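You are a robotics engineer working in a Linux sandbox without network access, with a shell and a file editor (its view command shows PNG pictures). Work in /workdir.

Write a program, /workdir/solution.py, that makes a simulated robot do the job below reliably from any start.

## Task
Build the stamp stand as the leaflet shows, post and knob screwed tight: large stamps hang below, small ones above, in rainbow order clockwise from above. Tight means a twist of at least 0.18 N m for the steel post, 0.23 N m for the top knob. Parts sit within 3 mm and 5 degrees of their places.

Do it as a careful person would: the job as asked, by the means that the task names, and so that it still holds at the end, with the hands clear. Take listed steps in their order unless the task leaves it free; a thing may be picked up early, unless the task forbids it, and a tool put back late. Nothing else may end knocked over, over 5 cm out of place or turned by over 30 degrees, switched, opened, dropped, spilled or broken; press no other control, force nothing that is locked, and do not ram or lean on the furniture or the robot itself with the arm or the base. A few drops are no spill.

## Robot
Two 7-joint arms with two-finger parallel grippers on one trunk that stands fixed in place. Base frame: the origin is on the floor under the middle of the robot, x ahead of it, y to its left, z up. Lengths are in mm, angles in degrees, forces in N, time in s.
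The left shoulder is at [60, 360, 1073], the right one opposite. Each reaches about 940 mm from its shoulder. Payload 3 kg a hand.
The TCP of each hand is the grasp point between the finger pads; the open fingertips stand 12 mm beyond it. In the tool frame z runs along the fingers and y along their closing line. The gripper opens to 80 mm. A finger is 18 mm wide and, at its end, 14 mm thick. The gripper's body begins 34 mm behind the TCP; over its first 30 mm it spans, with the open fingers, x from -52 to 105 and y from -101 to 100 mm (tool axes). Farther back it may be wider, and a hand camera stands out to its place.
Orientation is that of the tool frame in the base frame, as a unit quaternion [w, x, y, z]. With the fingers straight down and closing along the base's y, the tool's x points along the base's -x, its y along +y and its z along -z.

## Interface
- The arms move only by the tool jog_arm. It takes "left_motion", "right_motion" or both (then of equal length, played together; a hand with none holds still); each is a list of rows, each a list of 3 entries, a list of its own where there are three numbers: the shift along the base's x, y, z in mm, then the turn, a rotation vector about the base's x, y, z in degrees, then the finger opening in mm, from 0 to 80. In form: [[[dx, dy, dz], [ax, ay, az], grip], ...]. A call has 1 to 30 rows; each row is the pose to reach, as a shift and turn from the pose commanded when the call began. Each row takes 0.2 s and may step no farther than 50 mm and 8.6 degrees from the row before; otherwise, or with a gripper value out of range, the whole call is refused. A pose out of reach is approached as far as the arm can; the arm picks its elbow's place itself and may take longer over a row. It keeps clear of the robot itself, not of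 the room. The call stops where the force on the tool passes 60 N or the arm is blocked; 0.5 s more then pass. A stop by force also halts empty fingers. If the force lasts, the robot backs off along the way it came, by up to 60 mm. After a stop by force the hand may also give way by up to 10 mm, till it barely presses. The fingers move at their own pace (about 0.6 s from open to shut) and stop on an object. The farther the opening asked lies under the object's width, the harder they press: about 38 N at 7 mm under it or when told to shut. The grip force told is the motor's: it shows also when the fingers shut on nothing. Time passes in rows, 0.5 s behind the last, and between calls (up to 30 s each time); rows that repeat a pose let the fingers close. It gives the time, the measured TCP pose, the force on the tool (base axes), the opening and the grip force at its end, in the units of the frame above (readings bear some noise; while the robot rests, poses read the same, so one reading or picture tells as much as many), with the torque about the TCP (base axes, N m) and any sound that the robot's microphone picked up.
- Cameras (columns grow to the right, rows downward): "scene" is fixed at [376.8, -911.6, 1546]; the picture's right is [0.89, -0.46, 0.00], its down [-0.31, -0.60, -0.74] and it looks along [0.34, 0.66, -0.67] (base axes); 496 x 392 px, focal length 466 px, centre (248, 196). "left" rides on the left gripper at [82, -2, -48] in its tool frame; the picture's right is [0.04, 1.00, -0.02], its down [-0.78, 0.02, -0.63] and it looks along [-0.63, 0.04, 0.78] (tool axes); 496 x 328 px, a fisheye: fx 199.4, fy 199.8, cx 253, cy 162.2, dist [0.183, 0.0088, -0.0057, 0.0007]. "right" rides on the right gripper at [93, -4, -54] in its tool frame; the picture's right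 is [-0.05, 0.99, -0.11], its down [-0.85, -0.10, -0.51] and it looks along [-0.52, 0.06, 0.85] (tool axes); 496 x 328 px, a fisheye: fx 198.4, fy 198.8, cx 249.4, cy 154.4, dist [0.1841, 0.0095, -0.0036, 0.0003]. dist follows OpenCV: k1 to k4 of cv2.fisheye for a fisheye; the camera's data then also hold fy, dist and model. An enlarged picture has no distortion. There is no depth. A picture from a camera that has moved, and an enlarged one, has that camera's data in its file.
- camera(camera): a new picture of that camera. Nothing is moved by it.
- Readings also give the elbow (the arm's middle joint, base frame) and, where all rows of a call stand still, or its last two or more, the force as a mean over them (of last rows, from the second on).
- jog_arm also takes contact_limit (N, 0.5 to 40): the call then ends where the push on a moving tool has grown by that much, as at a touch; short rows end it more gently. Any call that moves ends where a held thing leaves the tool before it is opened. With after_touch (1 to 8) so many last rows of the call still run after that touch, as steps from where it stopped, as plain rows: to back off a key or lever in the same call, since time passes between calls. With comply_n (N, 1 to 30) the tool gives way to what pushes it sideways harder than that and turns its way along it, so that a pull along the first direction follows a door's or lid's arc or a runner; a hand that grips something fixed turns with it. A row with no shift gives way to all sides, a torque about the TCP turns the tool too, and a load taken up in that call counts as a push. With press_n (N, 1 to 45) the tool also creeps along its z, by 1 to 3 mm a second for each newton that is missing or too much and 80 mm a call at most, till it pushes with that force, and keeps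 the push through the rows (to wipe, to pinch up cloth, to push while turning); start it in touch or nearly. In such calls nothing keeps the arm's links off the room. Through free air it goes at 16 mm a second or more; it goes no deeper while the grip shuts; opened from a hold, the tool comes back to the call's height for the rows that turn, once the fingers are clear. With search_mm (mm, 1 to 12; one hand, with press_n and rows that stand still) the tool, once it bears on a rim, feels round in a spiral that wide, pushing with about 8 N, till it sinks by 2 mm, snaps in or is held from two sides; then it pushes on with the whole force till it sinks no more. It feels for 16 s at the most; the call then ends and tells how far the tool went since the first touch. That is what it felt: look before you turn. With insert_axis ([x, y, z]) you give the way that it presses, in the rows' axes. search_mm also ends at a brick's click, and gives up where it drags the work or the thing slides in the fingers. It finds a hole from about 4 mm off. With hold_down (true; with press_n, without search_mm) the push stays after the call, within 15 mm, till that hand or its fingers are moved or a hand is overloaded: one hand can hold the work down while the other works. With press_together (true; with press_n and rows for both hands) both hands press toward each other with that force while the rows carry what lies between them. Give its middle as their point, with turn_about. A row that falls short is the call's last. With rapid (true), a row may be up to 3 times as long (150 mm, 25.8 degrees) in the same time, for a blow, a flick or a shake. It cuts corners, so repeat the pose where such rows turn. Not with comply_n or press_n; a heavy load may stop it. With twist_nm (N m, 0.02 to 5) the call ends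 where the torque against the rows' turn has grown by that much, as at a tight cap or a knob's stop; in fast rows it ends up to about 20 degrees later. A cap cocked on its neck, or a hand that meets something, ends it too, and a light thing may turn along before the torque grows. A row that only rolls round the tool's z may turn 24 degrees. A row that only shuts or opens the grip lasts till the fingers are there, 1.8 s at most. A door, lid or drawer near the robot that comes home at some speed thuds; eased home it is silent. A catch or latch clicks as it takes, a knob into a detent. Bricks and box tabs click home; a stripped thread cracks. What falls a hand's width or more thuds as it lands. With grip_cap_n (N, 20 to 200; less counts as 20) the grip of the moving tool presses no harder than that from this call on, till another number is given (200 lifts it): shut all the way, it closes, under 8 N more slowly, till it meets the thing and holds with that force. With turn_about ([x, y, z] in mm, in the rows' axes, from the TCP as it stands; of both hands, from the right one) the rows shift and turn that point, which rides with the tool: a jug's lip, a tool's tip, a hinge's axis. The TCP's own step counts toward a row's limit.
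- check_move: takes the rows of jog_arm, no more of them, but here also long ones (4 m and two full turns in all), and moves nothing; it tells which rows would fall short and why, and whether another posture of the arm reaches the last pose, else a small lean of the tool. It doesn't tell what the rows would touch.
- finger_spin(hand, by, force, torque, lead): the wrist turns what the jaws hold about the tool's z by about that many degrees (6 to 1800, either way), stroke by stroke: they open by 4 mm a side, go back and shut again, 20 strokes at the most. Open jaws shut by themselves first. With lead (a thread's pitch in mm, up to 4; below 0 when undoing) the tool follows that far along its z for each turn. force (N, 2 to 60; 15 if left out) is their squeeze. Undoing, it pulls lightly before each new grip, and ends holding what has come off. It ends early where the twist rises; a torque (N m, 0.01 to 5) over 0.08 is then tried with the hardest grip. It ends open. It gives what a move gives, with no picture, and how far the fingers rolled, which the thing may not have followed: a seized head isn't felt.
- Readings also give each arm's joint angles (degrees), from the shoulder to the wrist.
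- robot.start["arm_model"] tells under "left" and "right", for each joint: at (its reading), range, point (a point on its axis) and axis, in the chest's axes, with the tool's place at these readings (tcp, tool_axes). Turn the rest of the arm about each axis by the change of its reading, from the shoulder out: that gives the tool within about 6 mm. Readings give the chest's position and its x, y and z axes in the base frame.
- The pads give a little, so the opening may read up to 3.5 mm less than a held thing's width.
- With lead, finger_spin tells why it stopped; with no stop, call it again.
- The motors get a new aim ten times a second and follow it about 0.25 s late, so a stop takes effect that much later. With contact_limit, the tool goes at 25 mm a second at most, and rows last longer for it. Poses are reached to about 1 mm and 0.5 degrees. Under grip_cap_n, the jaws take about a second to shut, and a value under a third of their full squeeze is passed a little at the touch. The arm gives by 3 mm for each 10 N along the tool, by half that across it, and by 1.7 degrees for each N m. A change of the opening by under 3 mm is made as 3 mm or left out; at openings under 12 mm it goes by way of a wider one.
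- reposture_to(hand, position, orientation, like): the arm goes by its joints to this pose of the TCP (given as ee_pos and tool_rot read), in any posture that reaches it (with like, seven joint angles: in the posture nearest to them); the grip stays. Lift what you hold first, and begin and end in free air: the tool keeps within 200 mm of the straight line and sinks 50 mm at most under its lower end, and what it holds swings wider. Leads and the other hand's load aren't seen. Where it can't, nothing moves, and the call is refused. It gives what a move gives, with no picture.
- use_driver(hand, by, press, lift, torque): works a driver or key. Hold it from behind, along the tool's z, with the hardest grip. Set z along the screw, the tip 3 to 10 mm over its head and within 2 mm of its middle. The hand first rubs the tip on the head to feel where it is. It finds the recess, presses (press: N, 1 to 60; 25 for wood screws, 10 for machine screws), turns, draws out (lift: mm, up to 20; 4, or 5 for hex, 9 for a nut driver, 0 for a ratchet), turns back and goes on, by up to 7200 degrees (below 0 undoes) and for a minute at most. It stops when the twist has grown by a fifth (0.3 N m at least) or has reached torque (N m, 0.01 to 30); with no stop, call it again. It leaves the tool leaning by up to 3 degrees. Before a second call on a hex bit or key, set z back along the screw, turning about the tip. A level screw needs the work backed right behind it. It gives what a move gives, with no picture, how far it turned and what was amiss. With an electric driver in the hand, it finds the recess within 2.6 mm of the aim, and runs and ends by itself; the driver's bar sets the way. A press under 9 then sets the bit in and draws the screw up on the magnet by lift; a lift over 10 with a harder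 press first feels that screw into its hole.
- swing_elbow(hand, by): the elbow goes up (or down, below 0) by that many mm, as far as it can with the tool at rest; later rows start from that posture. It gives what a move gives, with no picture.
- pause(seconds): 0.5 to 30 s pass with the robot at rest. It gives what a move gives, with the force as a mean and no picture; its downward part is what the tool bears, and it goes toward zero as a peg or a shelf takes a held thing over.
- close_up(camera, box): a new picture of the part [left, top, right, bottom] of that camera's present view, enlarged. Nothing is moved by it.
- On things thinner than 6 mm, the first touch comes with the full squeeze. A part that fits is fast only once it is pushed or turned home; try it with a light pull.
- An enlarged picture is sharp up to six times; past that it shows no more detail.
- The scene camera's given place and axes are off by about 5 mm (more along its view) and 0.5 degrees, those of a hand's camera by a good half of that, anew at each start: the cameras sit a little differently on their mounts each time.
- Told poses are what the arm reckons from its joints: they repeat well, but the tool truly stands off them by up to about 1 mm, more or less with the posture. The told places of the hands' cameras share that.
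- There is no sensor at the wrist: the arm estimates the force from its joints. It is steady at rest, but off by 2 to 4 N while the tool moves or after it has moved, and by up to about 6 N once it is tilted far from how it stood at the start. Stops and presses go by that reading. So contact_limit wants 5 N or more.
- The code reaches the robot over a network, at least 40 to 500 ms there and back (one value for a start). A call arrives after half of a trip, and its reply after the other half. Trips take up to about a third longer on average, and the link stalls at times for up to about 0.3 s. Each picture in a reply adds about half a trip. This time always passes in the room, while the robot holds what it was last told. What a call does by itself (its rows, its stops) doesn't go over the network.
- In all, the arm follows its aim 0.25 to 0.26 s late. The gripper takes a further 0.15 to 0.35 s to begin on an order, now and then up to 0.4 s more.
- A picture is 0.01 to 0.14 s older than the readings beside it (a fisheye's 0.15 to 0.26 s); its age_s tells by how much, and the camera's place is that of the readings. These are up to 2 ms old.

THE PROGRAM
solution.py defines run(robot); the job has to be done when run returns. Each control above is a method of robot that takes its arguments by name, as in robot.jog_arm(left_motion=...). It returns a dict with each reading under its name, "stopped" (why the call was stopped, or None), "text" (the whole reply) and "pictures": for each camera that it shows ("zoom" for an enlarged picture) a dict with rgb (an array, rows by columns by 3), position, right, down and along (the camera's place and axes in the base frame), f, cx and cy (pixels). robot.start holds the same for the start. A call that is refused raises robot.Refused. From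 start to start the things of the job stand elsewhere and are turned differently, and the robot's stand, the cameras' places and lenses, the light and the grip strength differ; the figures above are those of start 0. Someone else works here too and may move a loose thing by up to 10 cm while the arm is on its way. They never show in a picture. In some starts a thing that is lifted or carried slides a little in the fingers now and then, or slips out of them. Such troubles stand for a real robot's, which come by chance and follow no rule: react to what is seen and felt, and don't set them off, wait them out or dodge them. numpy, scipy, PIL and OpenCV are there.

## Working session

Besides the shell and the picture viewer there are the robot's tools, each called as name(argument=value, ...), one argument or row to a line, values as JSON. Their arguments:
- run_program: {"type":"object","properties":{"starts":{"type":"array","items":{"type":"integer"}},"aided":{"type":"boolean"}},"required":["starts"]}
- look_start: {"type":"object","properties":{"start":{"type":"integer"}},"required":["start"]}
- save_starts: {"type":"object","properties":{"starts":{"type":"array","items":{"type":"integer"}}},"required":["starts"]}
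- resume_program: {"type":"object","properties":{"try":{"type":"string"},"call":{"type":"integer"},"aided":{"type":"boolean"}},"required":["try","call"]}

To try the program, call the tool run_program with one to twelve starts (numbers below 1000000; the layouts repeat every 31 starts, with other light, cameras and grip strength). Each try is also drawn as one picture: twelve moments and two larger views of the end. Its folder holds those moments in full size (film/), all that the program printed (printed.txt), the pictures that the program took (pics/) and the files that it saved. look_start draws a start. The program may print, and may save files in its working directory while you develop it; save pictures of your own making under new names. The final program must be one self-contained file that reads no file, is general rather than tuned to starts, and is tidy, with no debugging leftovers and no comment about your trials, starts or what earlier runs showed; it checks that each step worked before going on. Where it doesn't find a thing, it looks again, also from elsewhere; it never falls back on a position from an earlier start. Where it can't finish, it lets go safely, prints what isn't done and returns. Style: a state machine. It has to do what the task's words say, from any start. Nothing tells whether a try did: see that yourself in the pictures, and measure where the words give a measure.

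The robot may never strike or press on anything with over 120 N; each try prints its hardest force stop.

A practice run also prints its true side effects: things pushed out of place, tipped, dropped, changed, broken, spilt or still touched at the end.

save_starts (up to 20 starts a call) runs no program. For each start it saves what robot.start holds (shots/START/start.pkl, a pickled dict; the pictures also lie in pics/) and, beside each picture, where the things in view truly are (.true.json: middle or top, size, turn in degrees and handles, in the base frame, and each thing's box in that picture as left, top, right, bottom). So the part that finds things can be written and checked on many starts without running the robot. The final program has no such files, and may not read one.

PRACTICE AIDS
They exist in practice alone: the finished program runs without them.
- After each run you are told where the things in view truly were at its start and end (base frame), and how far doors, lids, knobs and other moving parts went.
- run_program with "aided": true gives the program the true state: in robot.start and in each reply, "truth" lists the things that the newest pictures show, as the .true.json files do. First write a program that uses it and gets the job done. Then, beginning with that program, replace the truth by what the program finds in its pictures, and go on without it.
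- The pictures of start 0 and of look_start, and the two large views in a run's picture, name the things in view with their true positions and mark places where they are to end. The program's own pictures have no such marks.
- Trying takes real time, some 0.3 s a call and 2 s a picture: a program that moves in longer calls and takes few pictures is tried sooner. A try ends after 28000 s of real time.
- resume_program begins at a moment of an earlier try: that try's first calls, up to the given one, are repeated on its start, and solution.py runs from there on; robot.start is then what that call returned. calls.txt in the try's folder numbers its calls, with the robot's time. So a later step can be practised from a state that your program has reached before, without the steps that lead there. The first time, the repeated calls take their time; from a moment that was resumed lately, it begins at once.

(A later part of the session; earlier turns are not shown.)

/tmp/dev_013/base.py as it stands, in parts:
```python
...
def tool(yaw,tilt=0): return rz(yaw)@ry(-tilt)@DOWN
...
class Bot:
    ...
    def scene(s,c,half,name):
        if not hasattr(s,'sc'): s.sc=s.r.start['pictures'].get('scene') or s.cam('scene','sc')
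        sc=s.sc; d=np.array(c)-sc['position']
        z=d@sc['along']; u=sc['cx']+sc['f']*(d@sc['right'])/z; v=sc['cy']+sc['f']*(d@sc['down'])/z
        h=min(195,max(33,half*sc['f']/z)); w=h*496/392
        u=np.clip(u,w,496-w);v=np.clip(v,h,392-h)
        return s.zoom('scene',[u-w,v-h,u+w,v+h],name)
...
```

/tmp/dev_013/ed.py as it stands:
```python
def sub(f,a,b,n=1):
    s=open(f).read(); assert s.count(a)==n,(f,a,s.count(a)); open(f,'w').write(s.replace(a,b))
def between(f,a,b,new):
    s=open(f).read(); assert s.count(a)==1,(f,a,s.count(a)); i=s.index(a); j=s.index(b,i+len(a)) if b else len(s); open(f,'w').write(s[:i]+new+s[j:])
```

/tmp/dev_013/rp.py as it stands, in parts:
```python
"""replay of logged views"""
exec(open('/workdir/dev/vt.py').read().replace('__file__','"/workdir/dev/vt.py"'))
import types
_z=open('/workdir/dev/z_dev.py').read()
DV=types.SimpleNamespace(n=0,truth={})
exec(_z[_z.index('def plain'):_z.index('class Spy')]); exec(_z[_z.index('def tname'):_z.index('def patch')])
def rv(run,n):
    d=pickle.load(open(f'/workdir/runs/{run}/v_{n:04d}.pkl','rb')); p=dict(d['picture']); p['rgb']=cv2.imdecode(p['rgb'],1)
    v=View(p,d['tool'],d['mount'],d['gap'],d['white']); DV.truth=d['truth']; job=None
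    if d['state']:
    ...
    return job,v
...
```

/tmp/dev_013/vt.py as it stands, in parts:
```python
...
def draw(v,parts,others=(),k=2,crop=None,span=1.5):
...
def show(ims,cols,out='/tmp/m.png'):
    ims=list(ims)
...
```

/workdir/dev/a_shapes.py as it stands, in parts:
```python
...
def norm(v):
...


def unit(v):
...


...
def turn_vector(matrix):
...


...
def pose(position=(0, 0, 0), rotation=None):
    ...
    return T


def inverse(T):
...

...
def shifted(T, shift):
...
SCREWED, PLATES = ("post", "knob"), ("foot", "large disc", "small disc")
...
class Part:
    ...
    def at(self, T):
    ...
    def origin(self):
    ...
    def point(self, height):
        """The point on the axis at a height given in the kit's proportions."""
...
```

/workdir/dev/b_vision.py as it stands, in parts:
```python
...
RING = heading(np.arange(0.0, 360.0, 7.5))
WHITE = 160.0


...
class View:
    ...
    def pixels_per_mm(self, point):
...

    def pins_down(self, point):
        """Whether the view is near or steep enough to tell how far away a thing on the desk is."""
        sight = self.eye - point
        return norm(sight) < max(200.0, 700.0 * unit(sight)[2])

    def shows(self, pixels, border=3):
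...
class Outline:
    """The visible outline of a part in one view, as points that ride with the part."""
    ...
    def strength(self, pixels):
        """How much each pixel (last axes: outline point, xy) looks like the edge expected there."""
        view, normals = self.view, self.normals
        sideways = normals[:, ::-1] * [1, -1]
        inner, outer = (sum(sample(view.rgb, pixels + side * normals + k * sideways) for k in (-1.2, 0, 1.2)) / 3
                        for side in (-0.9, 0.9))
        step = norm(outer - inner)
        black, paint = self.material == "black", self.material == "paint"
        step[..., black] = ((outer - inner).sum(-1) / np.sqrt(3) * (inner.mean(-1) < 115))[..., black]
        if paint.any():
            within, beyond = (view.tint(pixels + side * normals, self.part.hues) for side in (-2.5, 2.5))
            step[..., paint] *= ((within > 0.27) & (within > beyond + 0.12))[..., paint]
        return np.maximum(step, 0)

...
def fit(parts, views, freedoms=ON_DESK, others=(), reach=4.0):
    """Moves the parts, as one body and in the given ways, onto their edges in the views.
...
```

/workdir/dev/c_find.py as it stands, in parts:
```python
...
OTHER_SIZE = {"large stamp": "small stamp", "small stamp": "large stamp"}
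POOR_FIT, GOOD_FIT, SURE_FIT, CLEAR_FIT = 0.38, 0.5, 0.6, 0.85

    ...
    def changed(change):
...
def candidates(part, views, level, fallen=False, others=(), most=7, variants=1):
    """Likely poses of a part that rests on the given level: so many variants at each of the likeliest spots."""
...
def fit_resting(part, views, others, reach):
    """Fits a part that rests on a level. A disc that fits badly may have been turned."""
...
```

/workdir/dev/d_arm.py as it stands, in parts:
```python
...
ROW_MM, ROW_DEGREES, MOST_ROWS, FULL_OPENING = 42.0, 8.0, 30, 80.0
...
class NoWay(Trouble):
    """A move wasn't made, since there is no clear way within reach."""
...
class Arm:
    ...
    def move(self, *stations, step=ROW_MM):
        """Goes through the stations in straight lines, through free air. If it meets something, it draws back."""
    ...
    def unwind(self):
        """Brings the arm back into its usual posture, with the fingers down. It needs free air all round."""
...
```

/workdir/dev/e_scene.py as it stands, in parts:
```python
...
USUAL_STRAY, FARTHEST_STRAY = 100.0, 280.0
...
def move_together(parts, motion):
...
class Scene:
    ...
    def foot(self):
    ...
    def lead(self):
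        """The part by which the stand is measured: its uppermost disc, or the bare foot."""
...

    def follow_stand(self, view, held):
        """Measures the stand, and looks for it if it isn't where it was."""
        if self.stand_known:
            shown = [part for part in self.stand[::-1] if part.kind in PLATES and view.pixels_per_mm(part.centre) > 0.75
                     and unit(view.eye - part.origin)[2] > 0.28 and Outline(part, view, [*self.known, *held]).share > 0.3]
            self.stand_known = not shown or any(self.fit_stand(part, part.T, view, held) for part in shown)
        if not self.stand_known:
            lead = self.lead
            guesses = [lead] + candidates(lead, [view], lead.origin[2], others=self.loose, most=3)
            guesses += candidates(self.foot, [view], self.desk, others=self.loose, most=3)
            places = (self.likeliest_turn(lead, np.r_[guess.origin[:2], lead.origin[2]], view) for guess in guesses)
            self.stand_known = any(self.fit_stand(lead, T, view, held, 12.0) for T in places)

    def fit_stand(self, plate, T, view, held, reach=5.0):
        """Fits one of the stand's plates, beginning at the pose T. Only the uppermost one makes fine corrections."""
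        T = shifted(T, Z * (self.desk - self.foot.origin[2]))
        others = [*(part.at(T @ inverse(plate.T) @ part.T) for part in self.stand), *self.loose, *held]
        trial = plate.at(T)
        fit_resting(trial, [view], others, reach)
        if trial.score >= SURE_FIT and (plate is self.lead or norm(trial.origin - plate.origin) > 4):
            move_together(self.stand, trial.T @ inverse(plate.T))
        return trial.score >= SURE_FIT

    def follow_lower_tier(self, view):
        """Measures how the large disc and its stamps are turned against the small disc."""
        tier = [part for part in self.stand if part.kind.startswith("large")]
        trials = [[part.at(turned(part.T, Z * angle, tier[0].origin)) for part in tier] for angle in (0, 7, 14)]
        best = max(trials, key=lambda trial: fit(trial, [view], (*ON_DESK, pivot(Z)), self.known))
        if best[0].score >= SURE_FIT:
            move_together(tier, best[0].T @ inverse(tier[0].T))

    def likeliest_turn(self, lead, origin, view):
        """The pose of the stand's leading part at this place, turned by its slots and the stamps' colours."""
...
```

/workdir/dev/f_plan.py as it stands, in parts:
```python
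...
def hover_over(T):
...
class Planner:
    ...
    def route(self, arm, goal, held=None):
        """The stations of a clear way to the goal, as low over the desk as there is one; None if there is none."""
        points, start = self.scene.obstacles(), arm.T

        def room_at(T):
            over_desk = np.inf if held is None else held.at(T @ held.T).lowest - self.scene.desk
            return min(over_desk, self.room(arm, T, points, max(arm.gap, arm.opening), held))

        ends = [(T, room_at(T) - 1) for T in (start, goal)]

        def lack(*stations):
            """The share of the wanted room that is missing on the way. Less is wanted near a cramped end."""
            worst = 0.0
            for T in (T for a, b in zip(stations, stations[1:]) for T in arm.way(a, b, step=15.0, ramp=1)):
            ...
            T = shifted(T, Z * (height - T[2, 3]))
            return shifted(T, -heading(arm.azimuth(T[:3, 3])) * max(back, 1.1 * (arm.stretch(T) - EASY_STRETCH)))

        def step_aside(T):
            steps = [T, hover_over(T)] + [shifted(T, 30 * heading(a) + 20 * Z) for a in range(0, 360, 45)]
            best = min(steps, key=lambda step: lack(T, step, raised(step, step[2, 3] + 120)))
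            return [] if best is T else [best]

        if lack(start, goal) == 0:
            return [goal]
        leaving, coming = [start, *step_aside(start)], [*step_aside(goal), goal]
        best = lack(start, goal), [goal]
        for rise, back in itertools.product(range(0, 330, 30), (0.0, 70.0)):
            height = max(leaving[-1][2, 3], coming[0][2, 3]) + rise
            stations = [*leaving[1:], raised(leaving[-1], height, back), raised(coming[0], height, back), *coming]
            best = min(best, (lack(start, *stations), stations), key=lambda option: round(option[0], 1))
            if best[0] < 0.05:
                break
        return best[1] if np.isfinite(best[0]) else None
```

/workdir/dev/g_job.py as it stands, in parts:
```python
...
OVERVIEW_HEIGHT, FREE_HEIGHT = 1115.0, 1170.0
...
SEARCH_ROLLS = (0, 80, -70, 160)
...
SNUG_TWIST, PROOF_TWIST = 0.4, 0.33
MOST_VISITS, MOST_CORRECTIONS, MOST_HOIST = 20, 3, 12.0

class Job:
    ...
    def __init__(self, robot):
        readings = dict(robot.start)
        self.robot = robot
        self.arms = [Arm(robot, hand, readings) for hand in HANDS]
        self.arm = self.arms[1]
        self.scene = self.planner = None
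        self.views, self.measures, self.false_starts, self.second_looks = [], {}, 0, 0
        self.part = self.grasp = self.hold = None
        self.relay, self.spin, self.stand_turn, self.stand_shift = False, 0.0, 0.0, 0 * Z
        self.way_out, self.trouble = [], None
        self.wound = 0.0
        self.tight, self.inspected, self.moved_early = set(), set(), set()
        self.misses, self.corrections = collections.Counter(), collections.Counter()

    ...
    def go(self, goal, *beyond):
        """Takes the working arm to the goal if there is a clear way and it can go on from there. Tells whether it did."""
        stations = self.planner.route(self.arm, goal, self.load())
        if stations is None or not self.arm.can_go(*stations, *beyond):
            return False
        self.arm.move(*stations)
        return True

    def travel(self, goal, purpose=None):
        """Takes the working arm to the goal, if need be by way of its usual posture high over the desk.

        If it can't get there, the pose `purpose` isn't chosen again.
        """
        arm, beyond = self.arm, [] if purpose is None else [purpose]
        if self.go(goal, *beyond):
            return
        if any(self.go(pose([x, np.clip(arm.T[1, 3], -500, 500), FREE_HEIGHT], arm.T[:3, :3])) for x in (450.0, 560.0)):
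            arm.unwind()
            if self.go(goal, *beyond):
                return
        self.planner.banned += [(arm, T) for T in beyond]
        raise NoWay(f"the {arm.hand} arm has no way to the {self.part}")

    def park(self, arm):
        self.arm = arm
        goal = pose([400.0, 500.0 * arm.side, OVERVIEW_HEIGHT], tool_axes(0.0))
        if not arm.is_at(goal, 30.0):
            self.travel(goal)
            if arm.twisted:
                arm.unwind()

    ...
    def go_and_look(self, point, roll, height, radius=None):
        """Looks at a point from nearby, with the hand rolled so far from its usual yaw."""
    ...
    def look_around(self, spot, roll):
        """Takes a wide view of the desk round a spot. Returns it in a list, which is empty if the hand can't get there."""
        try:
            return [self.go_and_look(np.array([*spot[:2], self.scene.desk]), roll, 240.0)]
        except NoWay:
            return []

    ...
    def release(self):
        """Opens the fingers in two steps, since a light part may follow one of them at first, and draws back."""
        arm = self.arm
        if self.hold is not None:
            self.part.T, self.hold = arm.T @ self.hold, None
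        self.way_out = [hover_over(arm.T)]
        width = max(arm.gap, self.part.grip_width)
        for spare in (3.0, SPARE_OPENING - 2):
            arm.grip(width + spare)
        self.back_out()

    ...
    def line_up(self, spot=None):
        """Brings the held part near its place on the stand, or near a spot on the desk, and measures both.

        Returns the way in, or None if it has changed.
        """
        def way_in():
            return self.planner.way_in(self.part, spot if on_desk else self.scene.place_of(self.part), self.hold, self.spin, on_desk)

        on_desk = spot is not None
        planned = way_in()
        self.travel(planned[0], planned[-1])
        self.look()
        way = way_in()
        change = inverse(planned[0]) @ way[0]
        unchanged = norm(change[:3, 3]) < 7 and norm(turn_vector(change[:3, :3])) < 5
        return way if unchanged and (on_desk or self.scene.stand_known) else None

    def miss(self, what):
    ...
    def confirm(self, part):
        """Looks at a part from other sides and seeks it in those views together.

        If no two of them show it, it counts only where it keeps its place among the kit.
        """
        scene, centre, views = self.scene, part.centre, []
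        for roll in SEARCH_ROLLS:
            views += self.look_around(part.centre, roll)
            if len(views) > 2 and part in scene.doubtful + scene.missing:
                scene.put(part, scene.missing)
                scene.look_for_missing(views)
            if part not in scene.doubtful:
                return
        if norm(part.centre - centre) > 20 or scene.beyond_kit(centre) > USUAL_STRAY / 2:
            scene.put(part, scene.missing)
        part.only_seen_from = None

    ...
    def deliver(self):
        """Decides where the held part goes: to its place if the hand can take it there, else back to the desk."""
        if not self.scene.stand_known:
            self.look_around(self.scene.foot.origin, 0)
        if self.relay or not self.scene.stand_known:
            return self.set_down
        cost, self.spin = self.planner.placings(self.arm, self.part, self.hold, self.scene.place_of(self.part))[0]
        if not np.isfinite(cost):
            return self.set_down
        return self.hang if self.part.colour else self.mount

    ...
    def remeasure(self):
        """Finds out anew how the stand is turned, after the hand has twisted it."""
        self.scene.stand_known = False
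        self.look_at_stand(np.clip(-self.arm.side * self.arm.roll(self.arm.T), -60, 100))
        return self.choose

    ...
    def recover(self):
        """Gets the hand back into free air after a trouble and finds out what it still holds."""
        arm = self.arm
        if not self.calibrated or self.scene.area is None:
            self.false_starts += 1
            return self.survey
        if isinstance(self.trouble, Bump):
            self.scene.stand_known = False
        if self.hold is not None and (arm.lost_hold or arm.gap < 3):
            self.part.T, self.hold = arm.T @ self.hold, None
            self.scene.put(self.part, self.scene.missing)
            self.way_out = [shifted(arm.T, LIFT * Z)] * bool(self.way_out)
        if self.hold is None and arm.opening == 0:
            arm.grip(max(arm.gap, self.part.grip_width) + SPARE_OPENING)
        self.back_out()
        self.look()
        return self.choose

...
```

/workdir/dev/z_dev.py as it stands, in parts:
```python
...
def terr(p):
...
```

View /tmp/m.png

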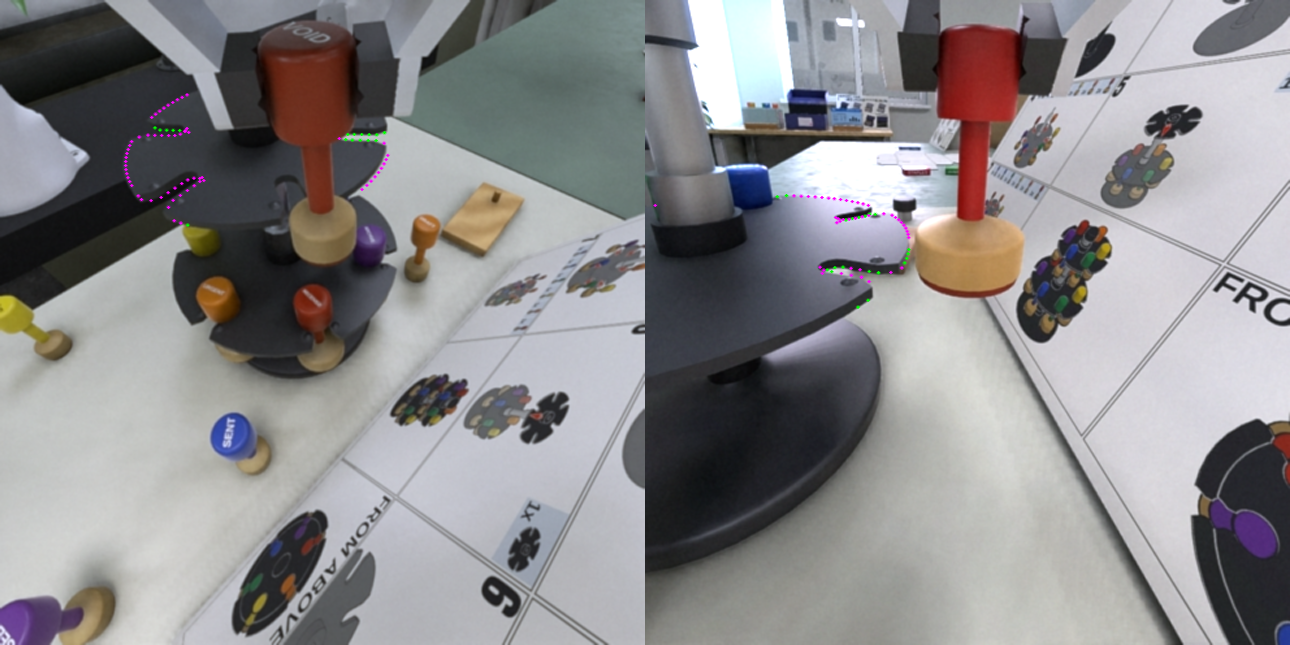

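```bash
cd /workdir/dev && cat > /tmp/p.py <<'E'
exec(open('/workdir/dev/rp.py').read())
job,v=rv('037_start170',261); sc=job.scene
held=[job.part.at(v.tool@job.hold)]
p=sc.lead.at(shifted(sc.lead.T,Z*(sc.desk-sc.foot.origin[2]))); print(sc.desk,sc.foot.origin,v.pixels_per_mm(p.centre))
print(fit_resting(p,[v],[*sc.known,*held],5.0),terr(p))
ims=[draw(v,[p],[*sc.known,*held],k=2.5,span=0.8)[300:700,:600]]
p=sc.lead.at(sc.lead.T)
print(fit([p],[v],[w(a) for w in (slide,pivot) for a in (X,Y,Z)],[*sc.known,*held],5.0),terr(p),p.axis)
ims.append(draw(v,[p],[*sc.known,*held],k=2.5,span=0.8)[300:700,:600])
show(ims,2)
E
python3 /tmp/p.py; grep calib ../runs/037_start170/log.txt
```

```text
751.5403676777092 [709.16 -39.54 752.8 ] 1.8377763154579208
0.42933810375670844 err [0.79 2.19 0.86] tilt 0 yaw -106.0 dyaw 0.6
0.4363001745200698 err [ 1.29 -0.18  1.94] tilt 0 yaw -106.0 dyaw 0.5 [-0. -0.  1.]
  34    48   calib foot 0.90 scale 0.9927 [708.9 -40.5 752.3] err [-0.1  1.5  1.9] tilt 0 yaw -82.0
  57    87   calib large disc 0.99 scale 0.9915 [608.4 174.2 750.8] err [0.4 0.2 0.7] tilt 0 yaw -86.0 dyaw -0.2
```

View /tmp/m.png

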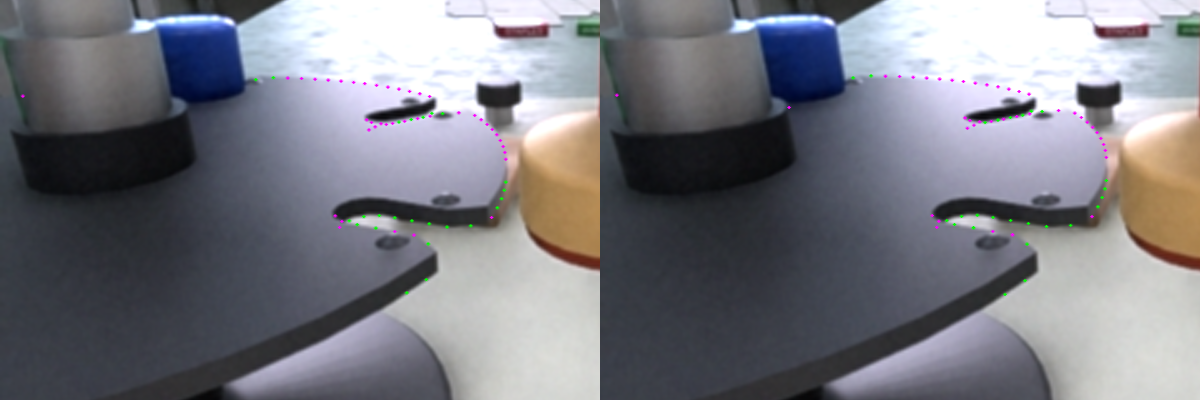

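```bash
cd /workdir/dev && cat > /tmp/e.py <<'E'
from ed import *
sub('b_vision.py','''        """How much each pixel (last axes: outline point, xy) looks like the edge expected there."""
        view, normals = self.view, self.normals
''','''        """How much each pixel (last axes: outline point, xy) looks like the edge expected there.

        A disc shines when it is seen from low down.
        """
        view, normals = self.view, self.normals
        shine = 60 * ("disc" in self.part.kind and LOW_SIGHT < view.elevation(self.part.origin) < 0.5)
''')
sub('b_vision.py','(inner.mean(-1) < 115))','(inner.mean(-1) < 115 + shine))')
sub('b_vision.py','WHITE = 160.0\n','WHITE, LOW_SIGHT = 160.0, 0.28\n')
sub('b_vision.py','''    def pins_down(self, point):
        """Whether the view is near or steep enough to tell how far away a thing on the desk is."""
        sight = self.eye - point
        return norm(sight) < max(200.0, 700.0 * unit(sight)[2])
''','''    def elevation(self, point):
        """The sine of the angle at which the camera looks down on the point."""
        return unit(self.eye - point)[2]

    def pins_down(self, point):
        """Whether the view is near or steep enough to tell how far away a thing on the desk is."""
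        return norm(self.eye - point) < max(200.0, 700.0 * self.elevation(point))
''')
between('e_scene.py','    def follow_stand(','    def follow_lower_tier','''    def follow_stand(self, view, held):
        """Measures the stand, and looks for it if it isn't where it was. Far from there, only a clear fit counts."""
        if self.stand_known:
            shown = [part for part in self.stand[::-1] if part.kind in PLATES and view.pixels_per_mm(part.centre) > 0.75
                     and view.elevation(part.origin) > LOW_SIGHT and Outline(part, view, [*self.known, *held]).share > 0.3]
            fits = (self.fit_stand(part, part.T, view, held, 5.0, least) for least in (FINE_FIT, SURE_FIT) for part in shown)
            self.stand_known = not shown or any(fits)
        if not self.stand_known:
            lead = self.lead
            guesses = [lead] + candidates(lead, [view], lead.origin[2], others=self.loose, most=3)
            guesses += candidates(self.foot, [view], self.desk, others=self.loose, most=3)
            for origin in (np.r_[guess.origin[:2], lead.origin[2]] for guess in guesses):
                least = SURE_FIT if norm(origin - lead.origin) < 1.3 * USUAL_STRAY else CLEAR_FIT
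                if not self.stand_known and view.elevation(origin) > LOW_SIGHT:
                    self.stand_known = self.fit_stand(lead, self.likeliest_turn(lead, origin, view), view, held, 12.0, least)

    def fit_stand(self, plate, T, view, held, reach, least_score):
        """Fits one of the stand's plates, beginning at the pose T. Only the uppermost one makes fine corrections."""
        T = shifted(T, Z * (self.desk - self.foot.origin[2]))
        others = [*(part.at(T @ inverse(plate.T) @ part.T) for part in self.stand), *self.loose, *held]
        trial = plate.at(T)
        found = fit_resting(trial, [view], others, reach) >= least_score
        if found and (plate is self.lead or norm(trial.origin - plate.origin) > 4):
            move_together(self.stand, trial.T @ inverse(plate.T))
        return found

''')
sub('c_find.py','POOR_FIT, GOOD_FIT, SURE_FIT, CLEAR_FIT = 0.38, 0.5, 0.6, 0.85','POOR_FIT, GOOD_FIT, SURE_FIT, FINE_FIT, CLEAR_FIT = 0.38, 0.5, 0.6, 0.72, 0.85')
sub('f_plan.py','''        """The stations of a clear way to the goal, as low over the desk as there is one; None if there is none."""
''','''        """The stations of a clear way to the goal, as low over the desk as there is one; None if there is none.

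        No corner is cut while the stand's place is in doubt.
        """
''')
sub('f_plan.py','''        if lack(start, goal) == 0:
            return [goal]
        leaving, coming = [start, *step_aside(start)], [*step_aside(goal), goal]
        best = lack(start, goal), [goal]
''','''        best = lack(start, goal) + 0.1 * (not self.scene.stand_known), [goal]
        if best[0] == 0:
            return [goal]
        leaving, coming = [start, *step_aside(start)], [*step_aside(goal), goal]
''')
sub('g_job.py','''        self.way_out, self.trouble = [], None
''','''        self.way_out, self.trouble, self.wary = [], None, False
''')
sub('g_job.py','''        self.arm.move(*stations)
        return True
''','''        self.arm.move(*stations, step=WARY_STEP if self.wary else ROW_MM)
        return True
''')
between('g_job.py','''        arm, beyond = self.arm, [] if purpose''','    def park(','''        arm, beyond = self.arm, [] if purpose is None else [purpose]
        try:
            if self.go(goal, *beyond):
                return
            if any(self.go(pose([x, np.clip(arm.T[1, 3], -500, 500), FREE_HEIGHT], arm.T[:3, :3])) for x in (450.0, 560.0)):
                arm.unwind()
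                if self.go(goal, *beyond):
                    return
            raise NoWay(f"the {arm.hand} arm has no way to the {self.part}")
        except (NoWay, Bump):
            self.planner.banned += [(arm, T) for T in beyond]
            raise

''')
sub('g_job.py','MOST_VISITS, MOST_CORRECTIONS, MOST_HOIST = 20, 3, 12.0','MOST_VISITS, MOST_CORRECTIONS, MOST_HOIST, WARY_STEP = 20, 3, 12.0, 6.0')
sub('g_job.py','''            return [self.go_and_look(np.array([*spot[:2], self.scene.desk]), roll, 240.0)]
''','''            return [self.go_and_look(np.array([*spot[:2], self.scene.desk]), roll, 240.0 if self.scene.stand_known else 320.0)]
''')
sub('g_job.py','''            self.part.T, self.hold = arm.T @ self.hold, None
        self.way_out = [hover_over(arm.T)]
''','''            self.part.T, self.hold = arm.T @ self.hold, None
        self.way_out, self.wary = [hover_over(arm.T)], False
''')
sub('g_job.py','''        way = way_in()
        change = inverse(planned[0]) @ way[0]
        unchanged = norm(change[:3, 3]) < 7 and norm(turn_vector(change[:3, :3])) < 5
        return way if unchanged and (on_desk or self.scene.stand_known) else None
''','''        if not (on_desk or self.scene.stand_known):
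            self.planner.banned.append((self.arm, planned[-1]))
            return None
        way = way_in()
        change = inverse(planned[0]) @ way[0]
        return way if norm(change[:3, 3]) < 7 and norm(turn_vector(change[:3, :3])) < 5 else None
''')
sub('g_job.py','''        Returns the way in, or None if it has changed.
''','''        Returns the way in, or None if it has changed or the stand can't be made out from here.
''')
sub('g_job.py','''        if not self.scene.stand_known:
            self.look_around(self.scene.foot.origin, 0)
        if self.relay''','''        for roll in SEARCH_ROLLS:
            if not self.scene.stand_known:
                self.look_around(self.scene.foot.origin, roll)
        self.wary |= not self.scene.stand_known
        if self.relay''')
sub('g_job.py','''        """Gets the hand back into free air after a trouble and finds out what it still holds."""
''','''        """Gets the hand back into free air after a trouble and finds out what it still holds.

        After a bump the stand is sought anew, and the arms go slowly until they have delivered a part.
        """
''')
sub('g_job.py','''            self.scene.stand_known = False
        if self.hold is not None and (arm.lost''','''            self.scene.stand_known, self.wary = False, True
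        if self.hold is not None and (arm.lost''')
E
PYTHONPATH=. python3 /tmp/e.py; cat > /tmp/p.py <<'E'
exec(open('/workdir/dev/rp.py').read())
for run,n in (('037_start190',561),('037_start170',261)):
    job,v=rv(run,n); sc=job.scene
    held=[job.part.at(v.tool@job.hold)]
    p=sc.lead.at(sc.lead.T); print(fit_resting(p,[v],[*sc.known,*held],5.0))
    sc.follow_stand(v,held); print(sc.stand_known,terr(sc.lead))
E
python3 /tmp/p.py; W=190 ./lg 037_start186 272 302 | grep -v 'CHECK';
```

```text
0.564334085778781
True err [ 0.7   0.05 -2.31] tilt 0 yaw -109.0 dyaw 0.9
0.6713780918727915
True err [1.03 1.34 1.42] tilt 0 yaw -106.0 dyaw 0.4
 274 453 hold large blue stamp 0.87 tcp shift [-2. -0.2 0.6] rot [ 0. 3.8 -0. ] err [ 0.2 -0.2 1.7] tilt 1 yaw 154.0
 274 453 stand foot True 0.85 el 0.62 moved [0. 0. 0.] 0.0 err [ 0.1 -0.5 1.5] tilt 0 yaw -108.0
 274 453 way [array([676.8,66.3,907.8]),array([676.8,66.3,864.8]),array([671.7,17.8,864.8]),array([671.7,17.8,852.8])]
 281 464 stand foot True 0.98 el 0.56 moved [0. 0. 0.] 0.0 err [ 0.1 -0.5 1.5] tilt 0 yaw -108.0
 281 464 LOST small green stamp 0.31 False [ 635.6 -232. 753.5] [0. 0. 1.] err [2.6 1. 0.8] tilt 0 yaw -23.0
 281 464 FOUND small green stamp 0.00 True [ 631.4 -233.8 753.5] [0. 0. 1.] err [-1.6 -0.8 0.8] tilt 0 yaw -23.0
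 283 466 stand foot True 1.00 el 0.56 moved [0. 0. 0.] 0.0 err [ 0.1 -0.5 1.5] tilt 0 yaw -108.0
 283 466 placed large blue stamp True 0.93 off [1.2 2.4 0. ] 0.0 TRUE r -0.2 t +1.2 err [-1. 1.1 1.4] tilt 0 yaw 154.0
 283 466 CHOOSE large blue stamp right
 283 466 SEARCH large blue stamp right
 287 470 stand large disc True 0.95 el 0.58 moved [ 1.7 1.2 -0.4] -0.0 err [1.8 0.8 1.1] tilt 0 yaw -66.0 dyaw -0.0
 287 470 confirmed small green stamp True err [ 1.2 -0.1 0.8] tilt 0 yaw -23.0
 287 470 CHOOSE large blue stamp right
 287 470 ADJUST large blue stamp right
 291 475 stand large disc True 0.92 el 0.97 moved [-2.4 -0.5 0.6] 0.0 err [-0.6 0.2 1.8] tilt 0 yaw -66.0 dyaw -0.0
 294 478 stand large disc True 0.98 el 0.93 moved [ 0.3 -0.2 0.1] -0.1 err [-0.3 0.1 1.9] tilt 0 yaw -66.0 dyaw -0.1
 302 488 stand large disc True 0.94 el 0.97 moved [-0.1 0.1 -0.2] 0.2 err [-0.4 0.2 1.6] tilt 0 yaw -66.0 dyaw 0.1
 302 488 placed large blue stamp True 0.84 off [-0. -0.2 0. ] 0.0 TRUE r -0.1 t +0.2 err [-0.1 0.3 1.5] tilt 0 yaw 152.0
 302 488 CHOOSE large blue stamp right
 302 488 plan turn 180 (large purple stamp,right,22,48,(2.1)) cpu 1.2
 302 488 MOVE_STAND large purple stamp right
```

```bash
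cd /workdir/dev && W=190 ./lg 037_start187 358 420 | grep -v 'CHECK\| stand '; echo; W=190 ./lg 037_start165 120 160 | grep -v 'CHECK\| stand '
```

```text
 360 590 placed large red stamp True 0.93 off [-0. -1.2 0. ] 0.0 TRUE r +0.5 t -0.3 err [ 0.1 -0.1 0.4] tilt 0 yaw 78.0
 360 590 CHOOSE large red stamp right
 360 590 plan turn 0 None cpu 0.0
 360 590 FETCH large orange stamp right
 372 607 hold large orange stamp 0.10 tcp shift [-0.2 -0.5 0.9] rot [ 0. 17. 0.] err [-0.1 0.8 -8.3] tilt 96 yaw 67.0
 372 607 DELIVER large orange stamp right
 372 607 SET_DOWN large orange stamp right
 377 618 hold large orange stamp 0.53 tcp shift [ 0.3 -0.2 -0.1] rot [-0. -0.1 -0. ] err [ 0.1 7.2 -4. ] tilt 36 yaw 108.0
 377 618 way [array([ 517.4,-424.5,848.3]),array([ 517.4,-424.5,808.3])]
 384 628 LOST large orange stamp 0.12 False [ 514.9 -444.2 747.5] [0. 0.3 0.9] err [ 8.2 -34.5 25.6] tilt 96 yaw -33.0
 384 628 placed large orange stamp False 0.00 off [-272.4 207.6 -30.9] 0.0 TRUE r +187.7 t +49.3 err [ 8.2 -34.5 25.6] tilt 96 yaw -33.0
 384 628 FOUND large orange stamp 0.65 True [ 505.8 -435.3 761.7] [ 0.1 1. -0.1] err [ 0.5 -1.3 0.2] tilt 96 yaw -33.0
 386 630 CHOOSE large orange stamp right
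 386 630 SEARCH large orange stamp right
 390 636 confirmed large orange stamp True err [1.6 0.2 0.2] tilt 96 yaw -33.0
 390 636 CHOOSE large orange stamp right
 390 636 plan turn 0 None cpu 0.0
 390 636 FETCH large orange stamp right
 402 650 hold large orange stamp 0.87 tcp shift [ 0. -0.8 0.1] rot [-0. -0.2 -0. ] err [14.9 -6.2 -0.5] tilt 96 yaw -32.0
 402 650 DELIVER large orange stamp right
 402 650 SET_DOWN large orange stamp right
 406 656 hold large orange stamp 0.86 tcp shift [-0. 0.1 -0. ] rot [0. 0. 0.] err [ 9. -11.6 0.2] tilt 89 yaw -30.0
 406 656 way [array([477.9,35.2,799.6]),array([477.9,35.2,759.6])]
 408 661 ! r 5 (cl 5) [477.7,36.1,759.9] F [-0.1,0.1,0.1] Mz 0.23 gap 37.0 54.2 q [-66 -71 119 121 106 37 -42] stopped in row 5: force; the 
 413 666 LOST large orange stamp 0.30 False [470.7 31.6 759.8] [0.9 0.5 0. ] err [ 4.8 -14. 3.8] tilt 96 yaw -62.0
 413 666 placed large orange stamp False 0.00 off [174.5 38.9 -18.7] 0.0 TRUE r +189.7 t +3.8 err [ 4.8 -14. 3.8] tilt 96 yaw -62.0
 413 666 FOUND large orange stamp 0.57 True [478.2 31.4 761.7] [ 0.5 0.8 -0.1] err [-0.5 -0.6 1.2] tilt 96 yaw -62.0
 415 668 CHOOSE large orange stamp right
 415 668 SEARCH large orange stamp right
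 419 671 confirmed large orange stamp True err [-0.6 0.4 1.2] tilt 96 yaw -62.0
 419 671 CHOOSE large orange stamp right
 419 671 plan turn 0 (large orange stamp,left,-43,88,(6.4)) cpu 0.0
 419 671 FETCH large orange stamp right

 122 187 placed large disc True 0.92 off [ 0. 0. -0.2] 0.0 err [-0.1 -0.2 0.7] tilt 0 yaw -118.0 dyaw -0.0
 122 187 CHOOSE large disc left
 122 187 plan turn 0 (post,left,0,0,(1.8)) cpu 0.0
 122 187 FETCH post left
 126 191 LOST post 0.30 False [806.1 346.8 757.7] [0. 0. 1.] err [-10.9 -2.2 -0.1] tilt 0 yaw 115.0
 126 191 FOUND post 0.37 True [818.7 349.1 757.7] [0. 0. 1.] err [ 1.7 0.1 -0.1] tilt 0 yaw 115.0
 126 191 TROUBLE Trouble(things have moved near the post)
 126 191 RECOVER post left
 128 193 CHOOSE post left
 128 193 SEARCH post left
 132 197 LOST knob 0.36 False [719.6 174.6 755.1] [-0.7 0.6 0.4] 
 132 197 FOUND knob 0.91 True [868.8 346.8 746. ] [0. 0. 1.] 
 136 201 LOST knob 0.00 True [868.8 346.8 746. ] [0. 0. 1.] 
 136 201 FOUND knob 1.00 True [700.8 185.1 746. ] [0. 0. 1.] 
 140 208 LOST post 0.87 True [817.9 349.7 757.7] [0. 0. 1.] err [ 0.9 0.7 -0.1] tilt 0 yaw 115.0
 140 208 FOUND post 0.85 False [817.4 348.9 757.7] [0. 0. 1.] err [ 0.4 -0.1 -0.1] tilt 0 yaw 115.0
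 140 208 confirmed post True err [ 0.4 -0.1 -0.1] tilt 0 yaw 115.0
 152 223 LOST knob 0.95 True [700.9 184.7 746. ] [0. 0. 1.] 
 152 223 FOUND knob 0.95 False [700.8 184.7 746. ] [0. 0. 1.] 
 152 223 confirmed knob True 
 152 223 CHOOSE post left
 152 223 plan turn 0 None cpu 0.0
 156 230 TROUBLE Trouble("the post cant be gripped")
 156 230 RECOVER large disc left
 158 231 CHOOSE large disc left
 158 231 plan turn 0 (post,left,0,0,(2.5)) cpu 0.0
 158 231 FETCH post left
```

```bash
cd /workdir/dev && cat fks; (time ./fks 0 16 0.05) 2>&1 | cut -c1-170 | tail -24; ./mk STOP_TIME=2600
```

```text
#!/bin/bash
# fks first count pdrop
export OMP_NUM_THREADS=1 OPENBLAS_NUM_THREADS=1; cd /workdir/dev; m=$(($1+$2/2))
python3 fk.py $1 $m $3 > /tmp/a.txt 2>&1 & python3 fk.py $m $(($1+$2)) $3 > /tmp/b.txt 2>&1; wait
cat /tmp/a.txt /tmp/b.txt | sed -E "s/, ![a-z]* arm didn't arrive \(held thing left tool\)( x[0-9]*)?//g" | grep -E 'FAIL|!|repost x|[^n] x[3-9]|x[0-9][0-9]|Error|File' | cut -c1-230; echo "ok: $(cat /tmp/a.txt /tmp/b.txt | grep -c ' ok ') of $2"
0 12 ok 29s DROP Lpurple, !right hand lost its hold, turn, SHIFT, relay Sred, relay Lpurple
2 0 ok 44s DROP post x3, !left hand lost its hold, relay post x3, !right hand lost its hold x3, turn, DROP Sorange, relay Sorange, !small green stamp can't be gripped x5,
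5 4 ok 30s DROP Lred, !right hand lost its hold x2, SHIFT, relay Sorange, relay Sgreen, relay Lred, turn, DROP Sred
6 5 ok 25s relay Sorange x2, repost, relay knob, turn, DROP Lyellow, !right hand lost its hold x2, relay Spurple, relay Lyellow, DROP Sorange
7 7 ok 27s relay knob, DROP Lgreen, !right hand lost its hold, turn, relay Lgreen
10 2 ok 27s turn x2, DROP Sblue, !right hand lost its hold
14 1 ok 27s DROP Lpurple, !right hand lost its hold x2, DROP Lgreen, relay Lgreen, turn x2, relay Lpurple, relay Syellow
ok: 16 of 16

real	3m48.562s
user	6m56.837s
sys	0m0.259s
```

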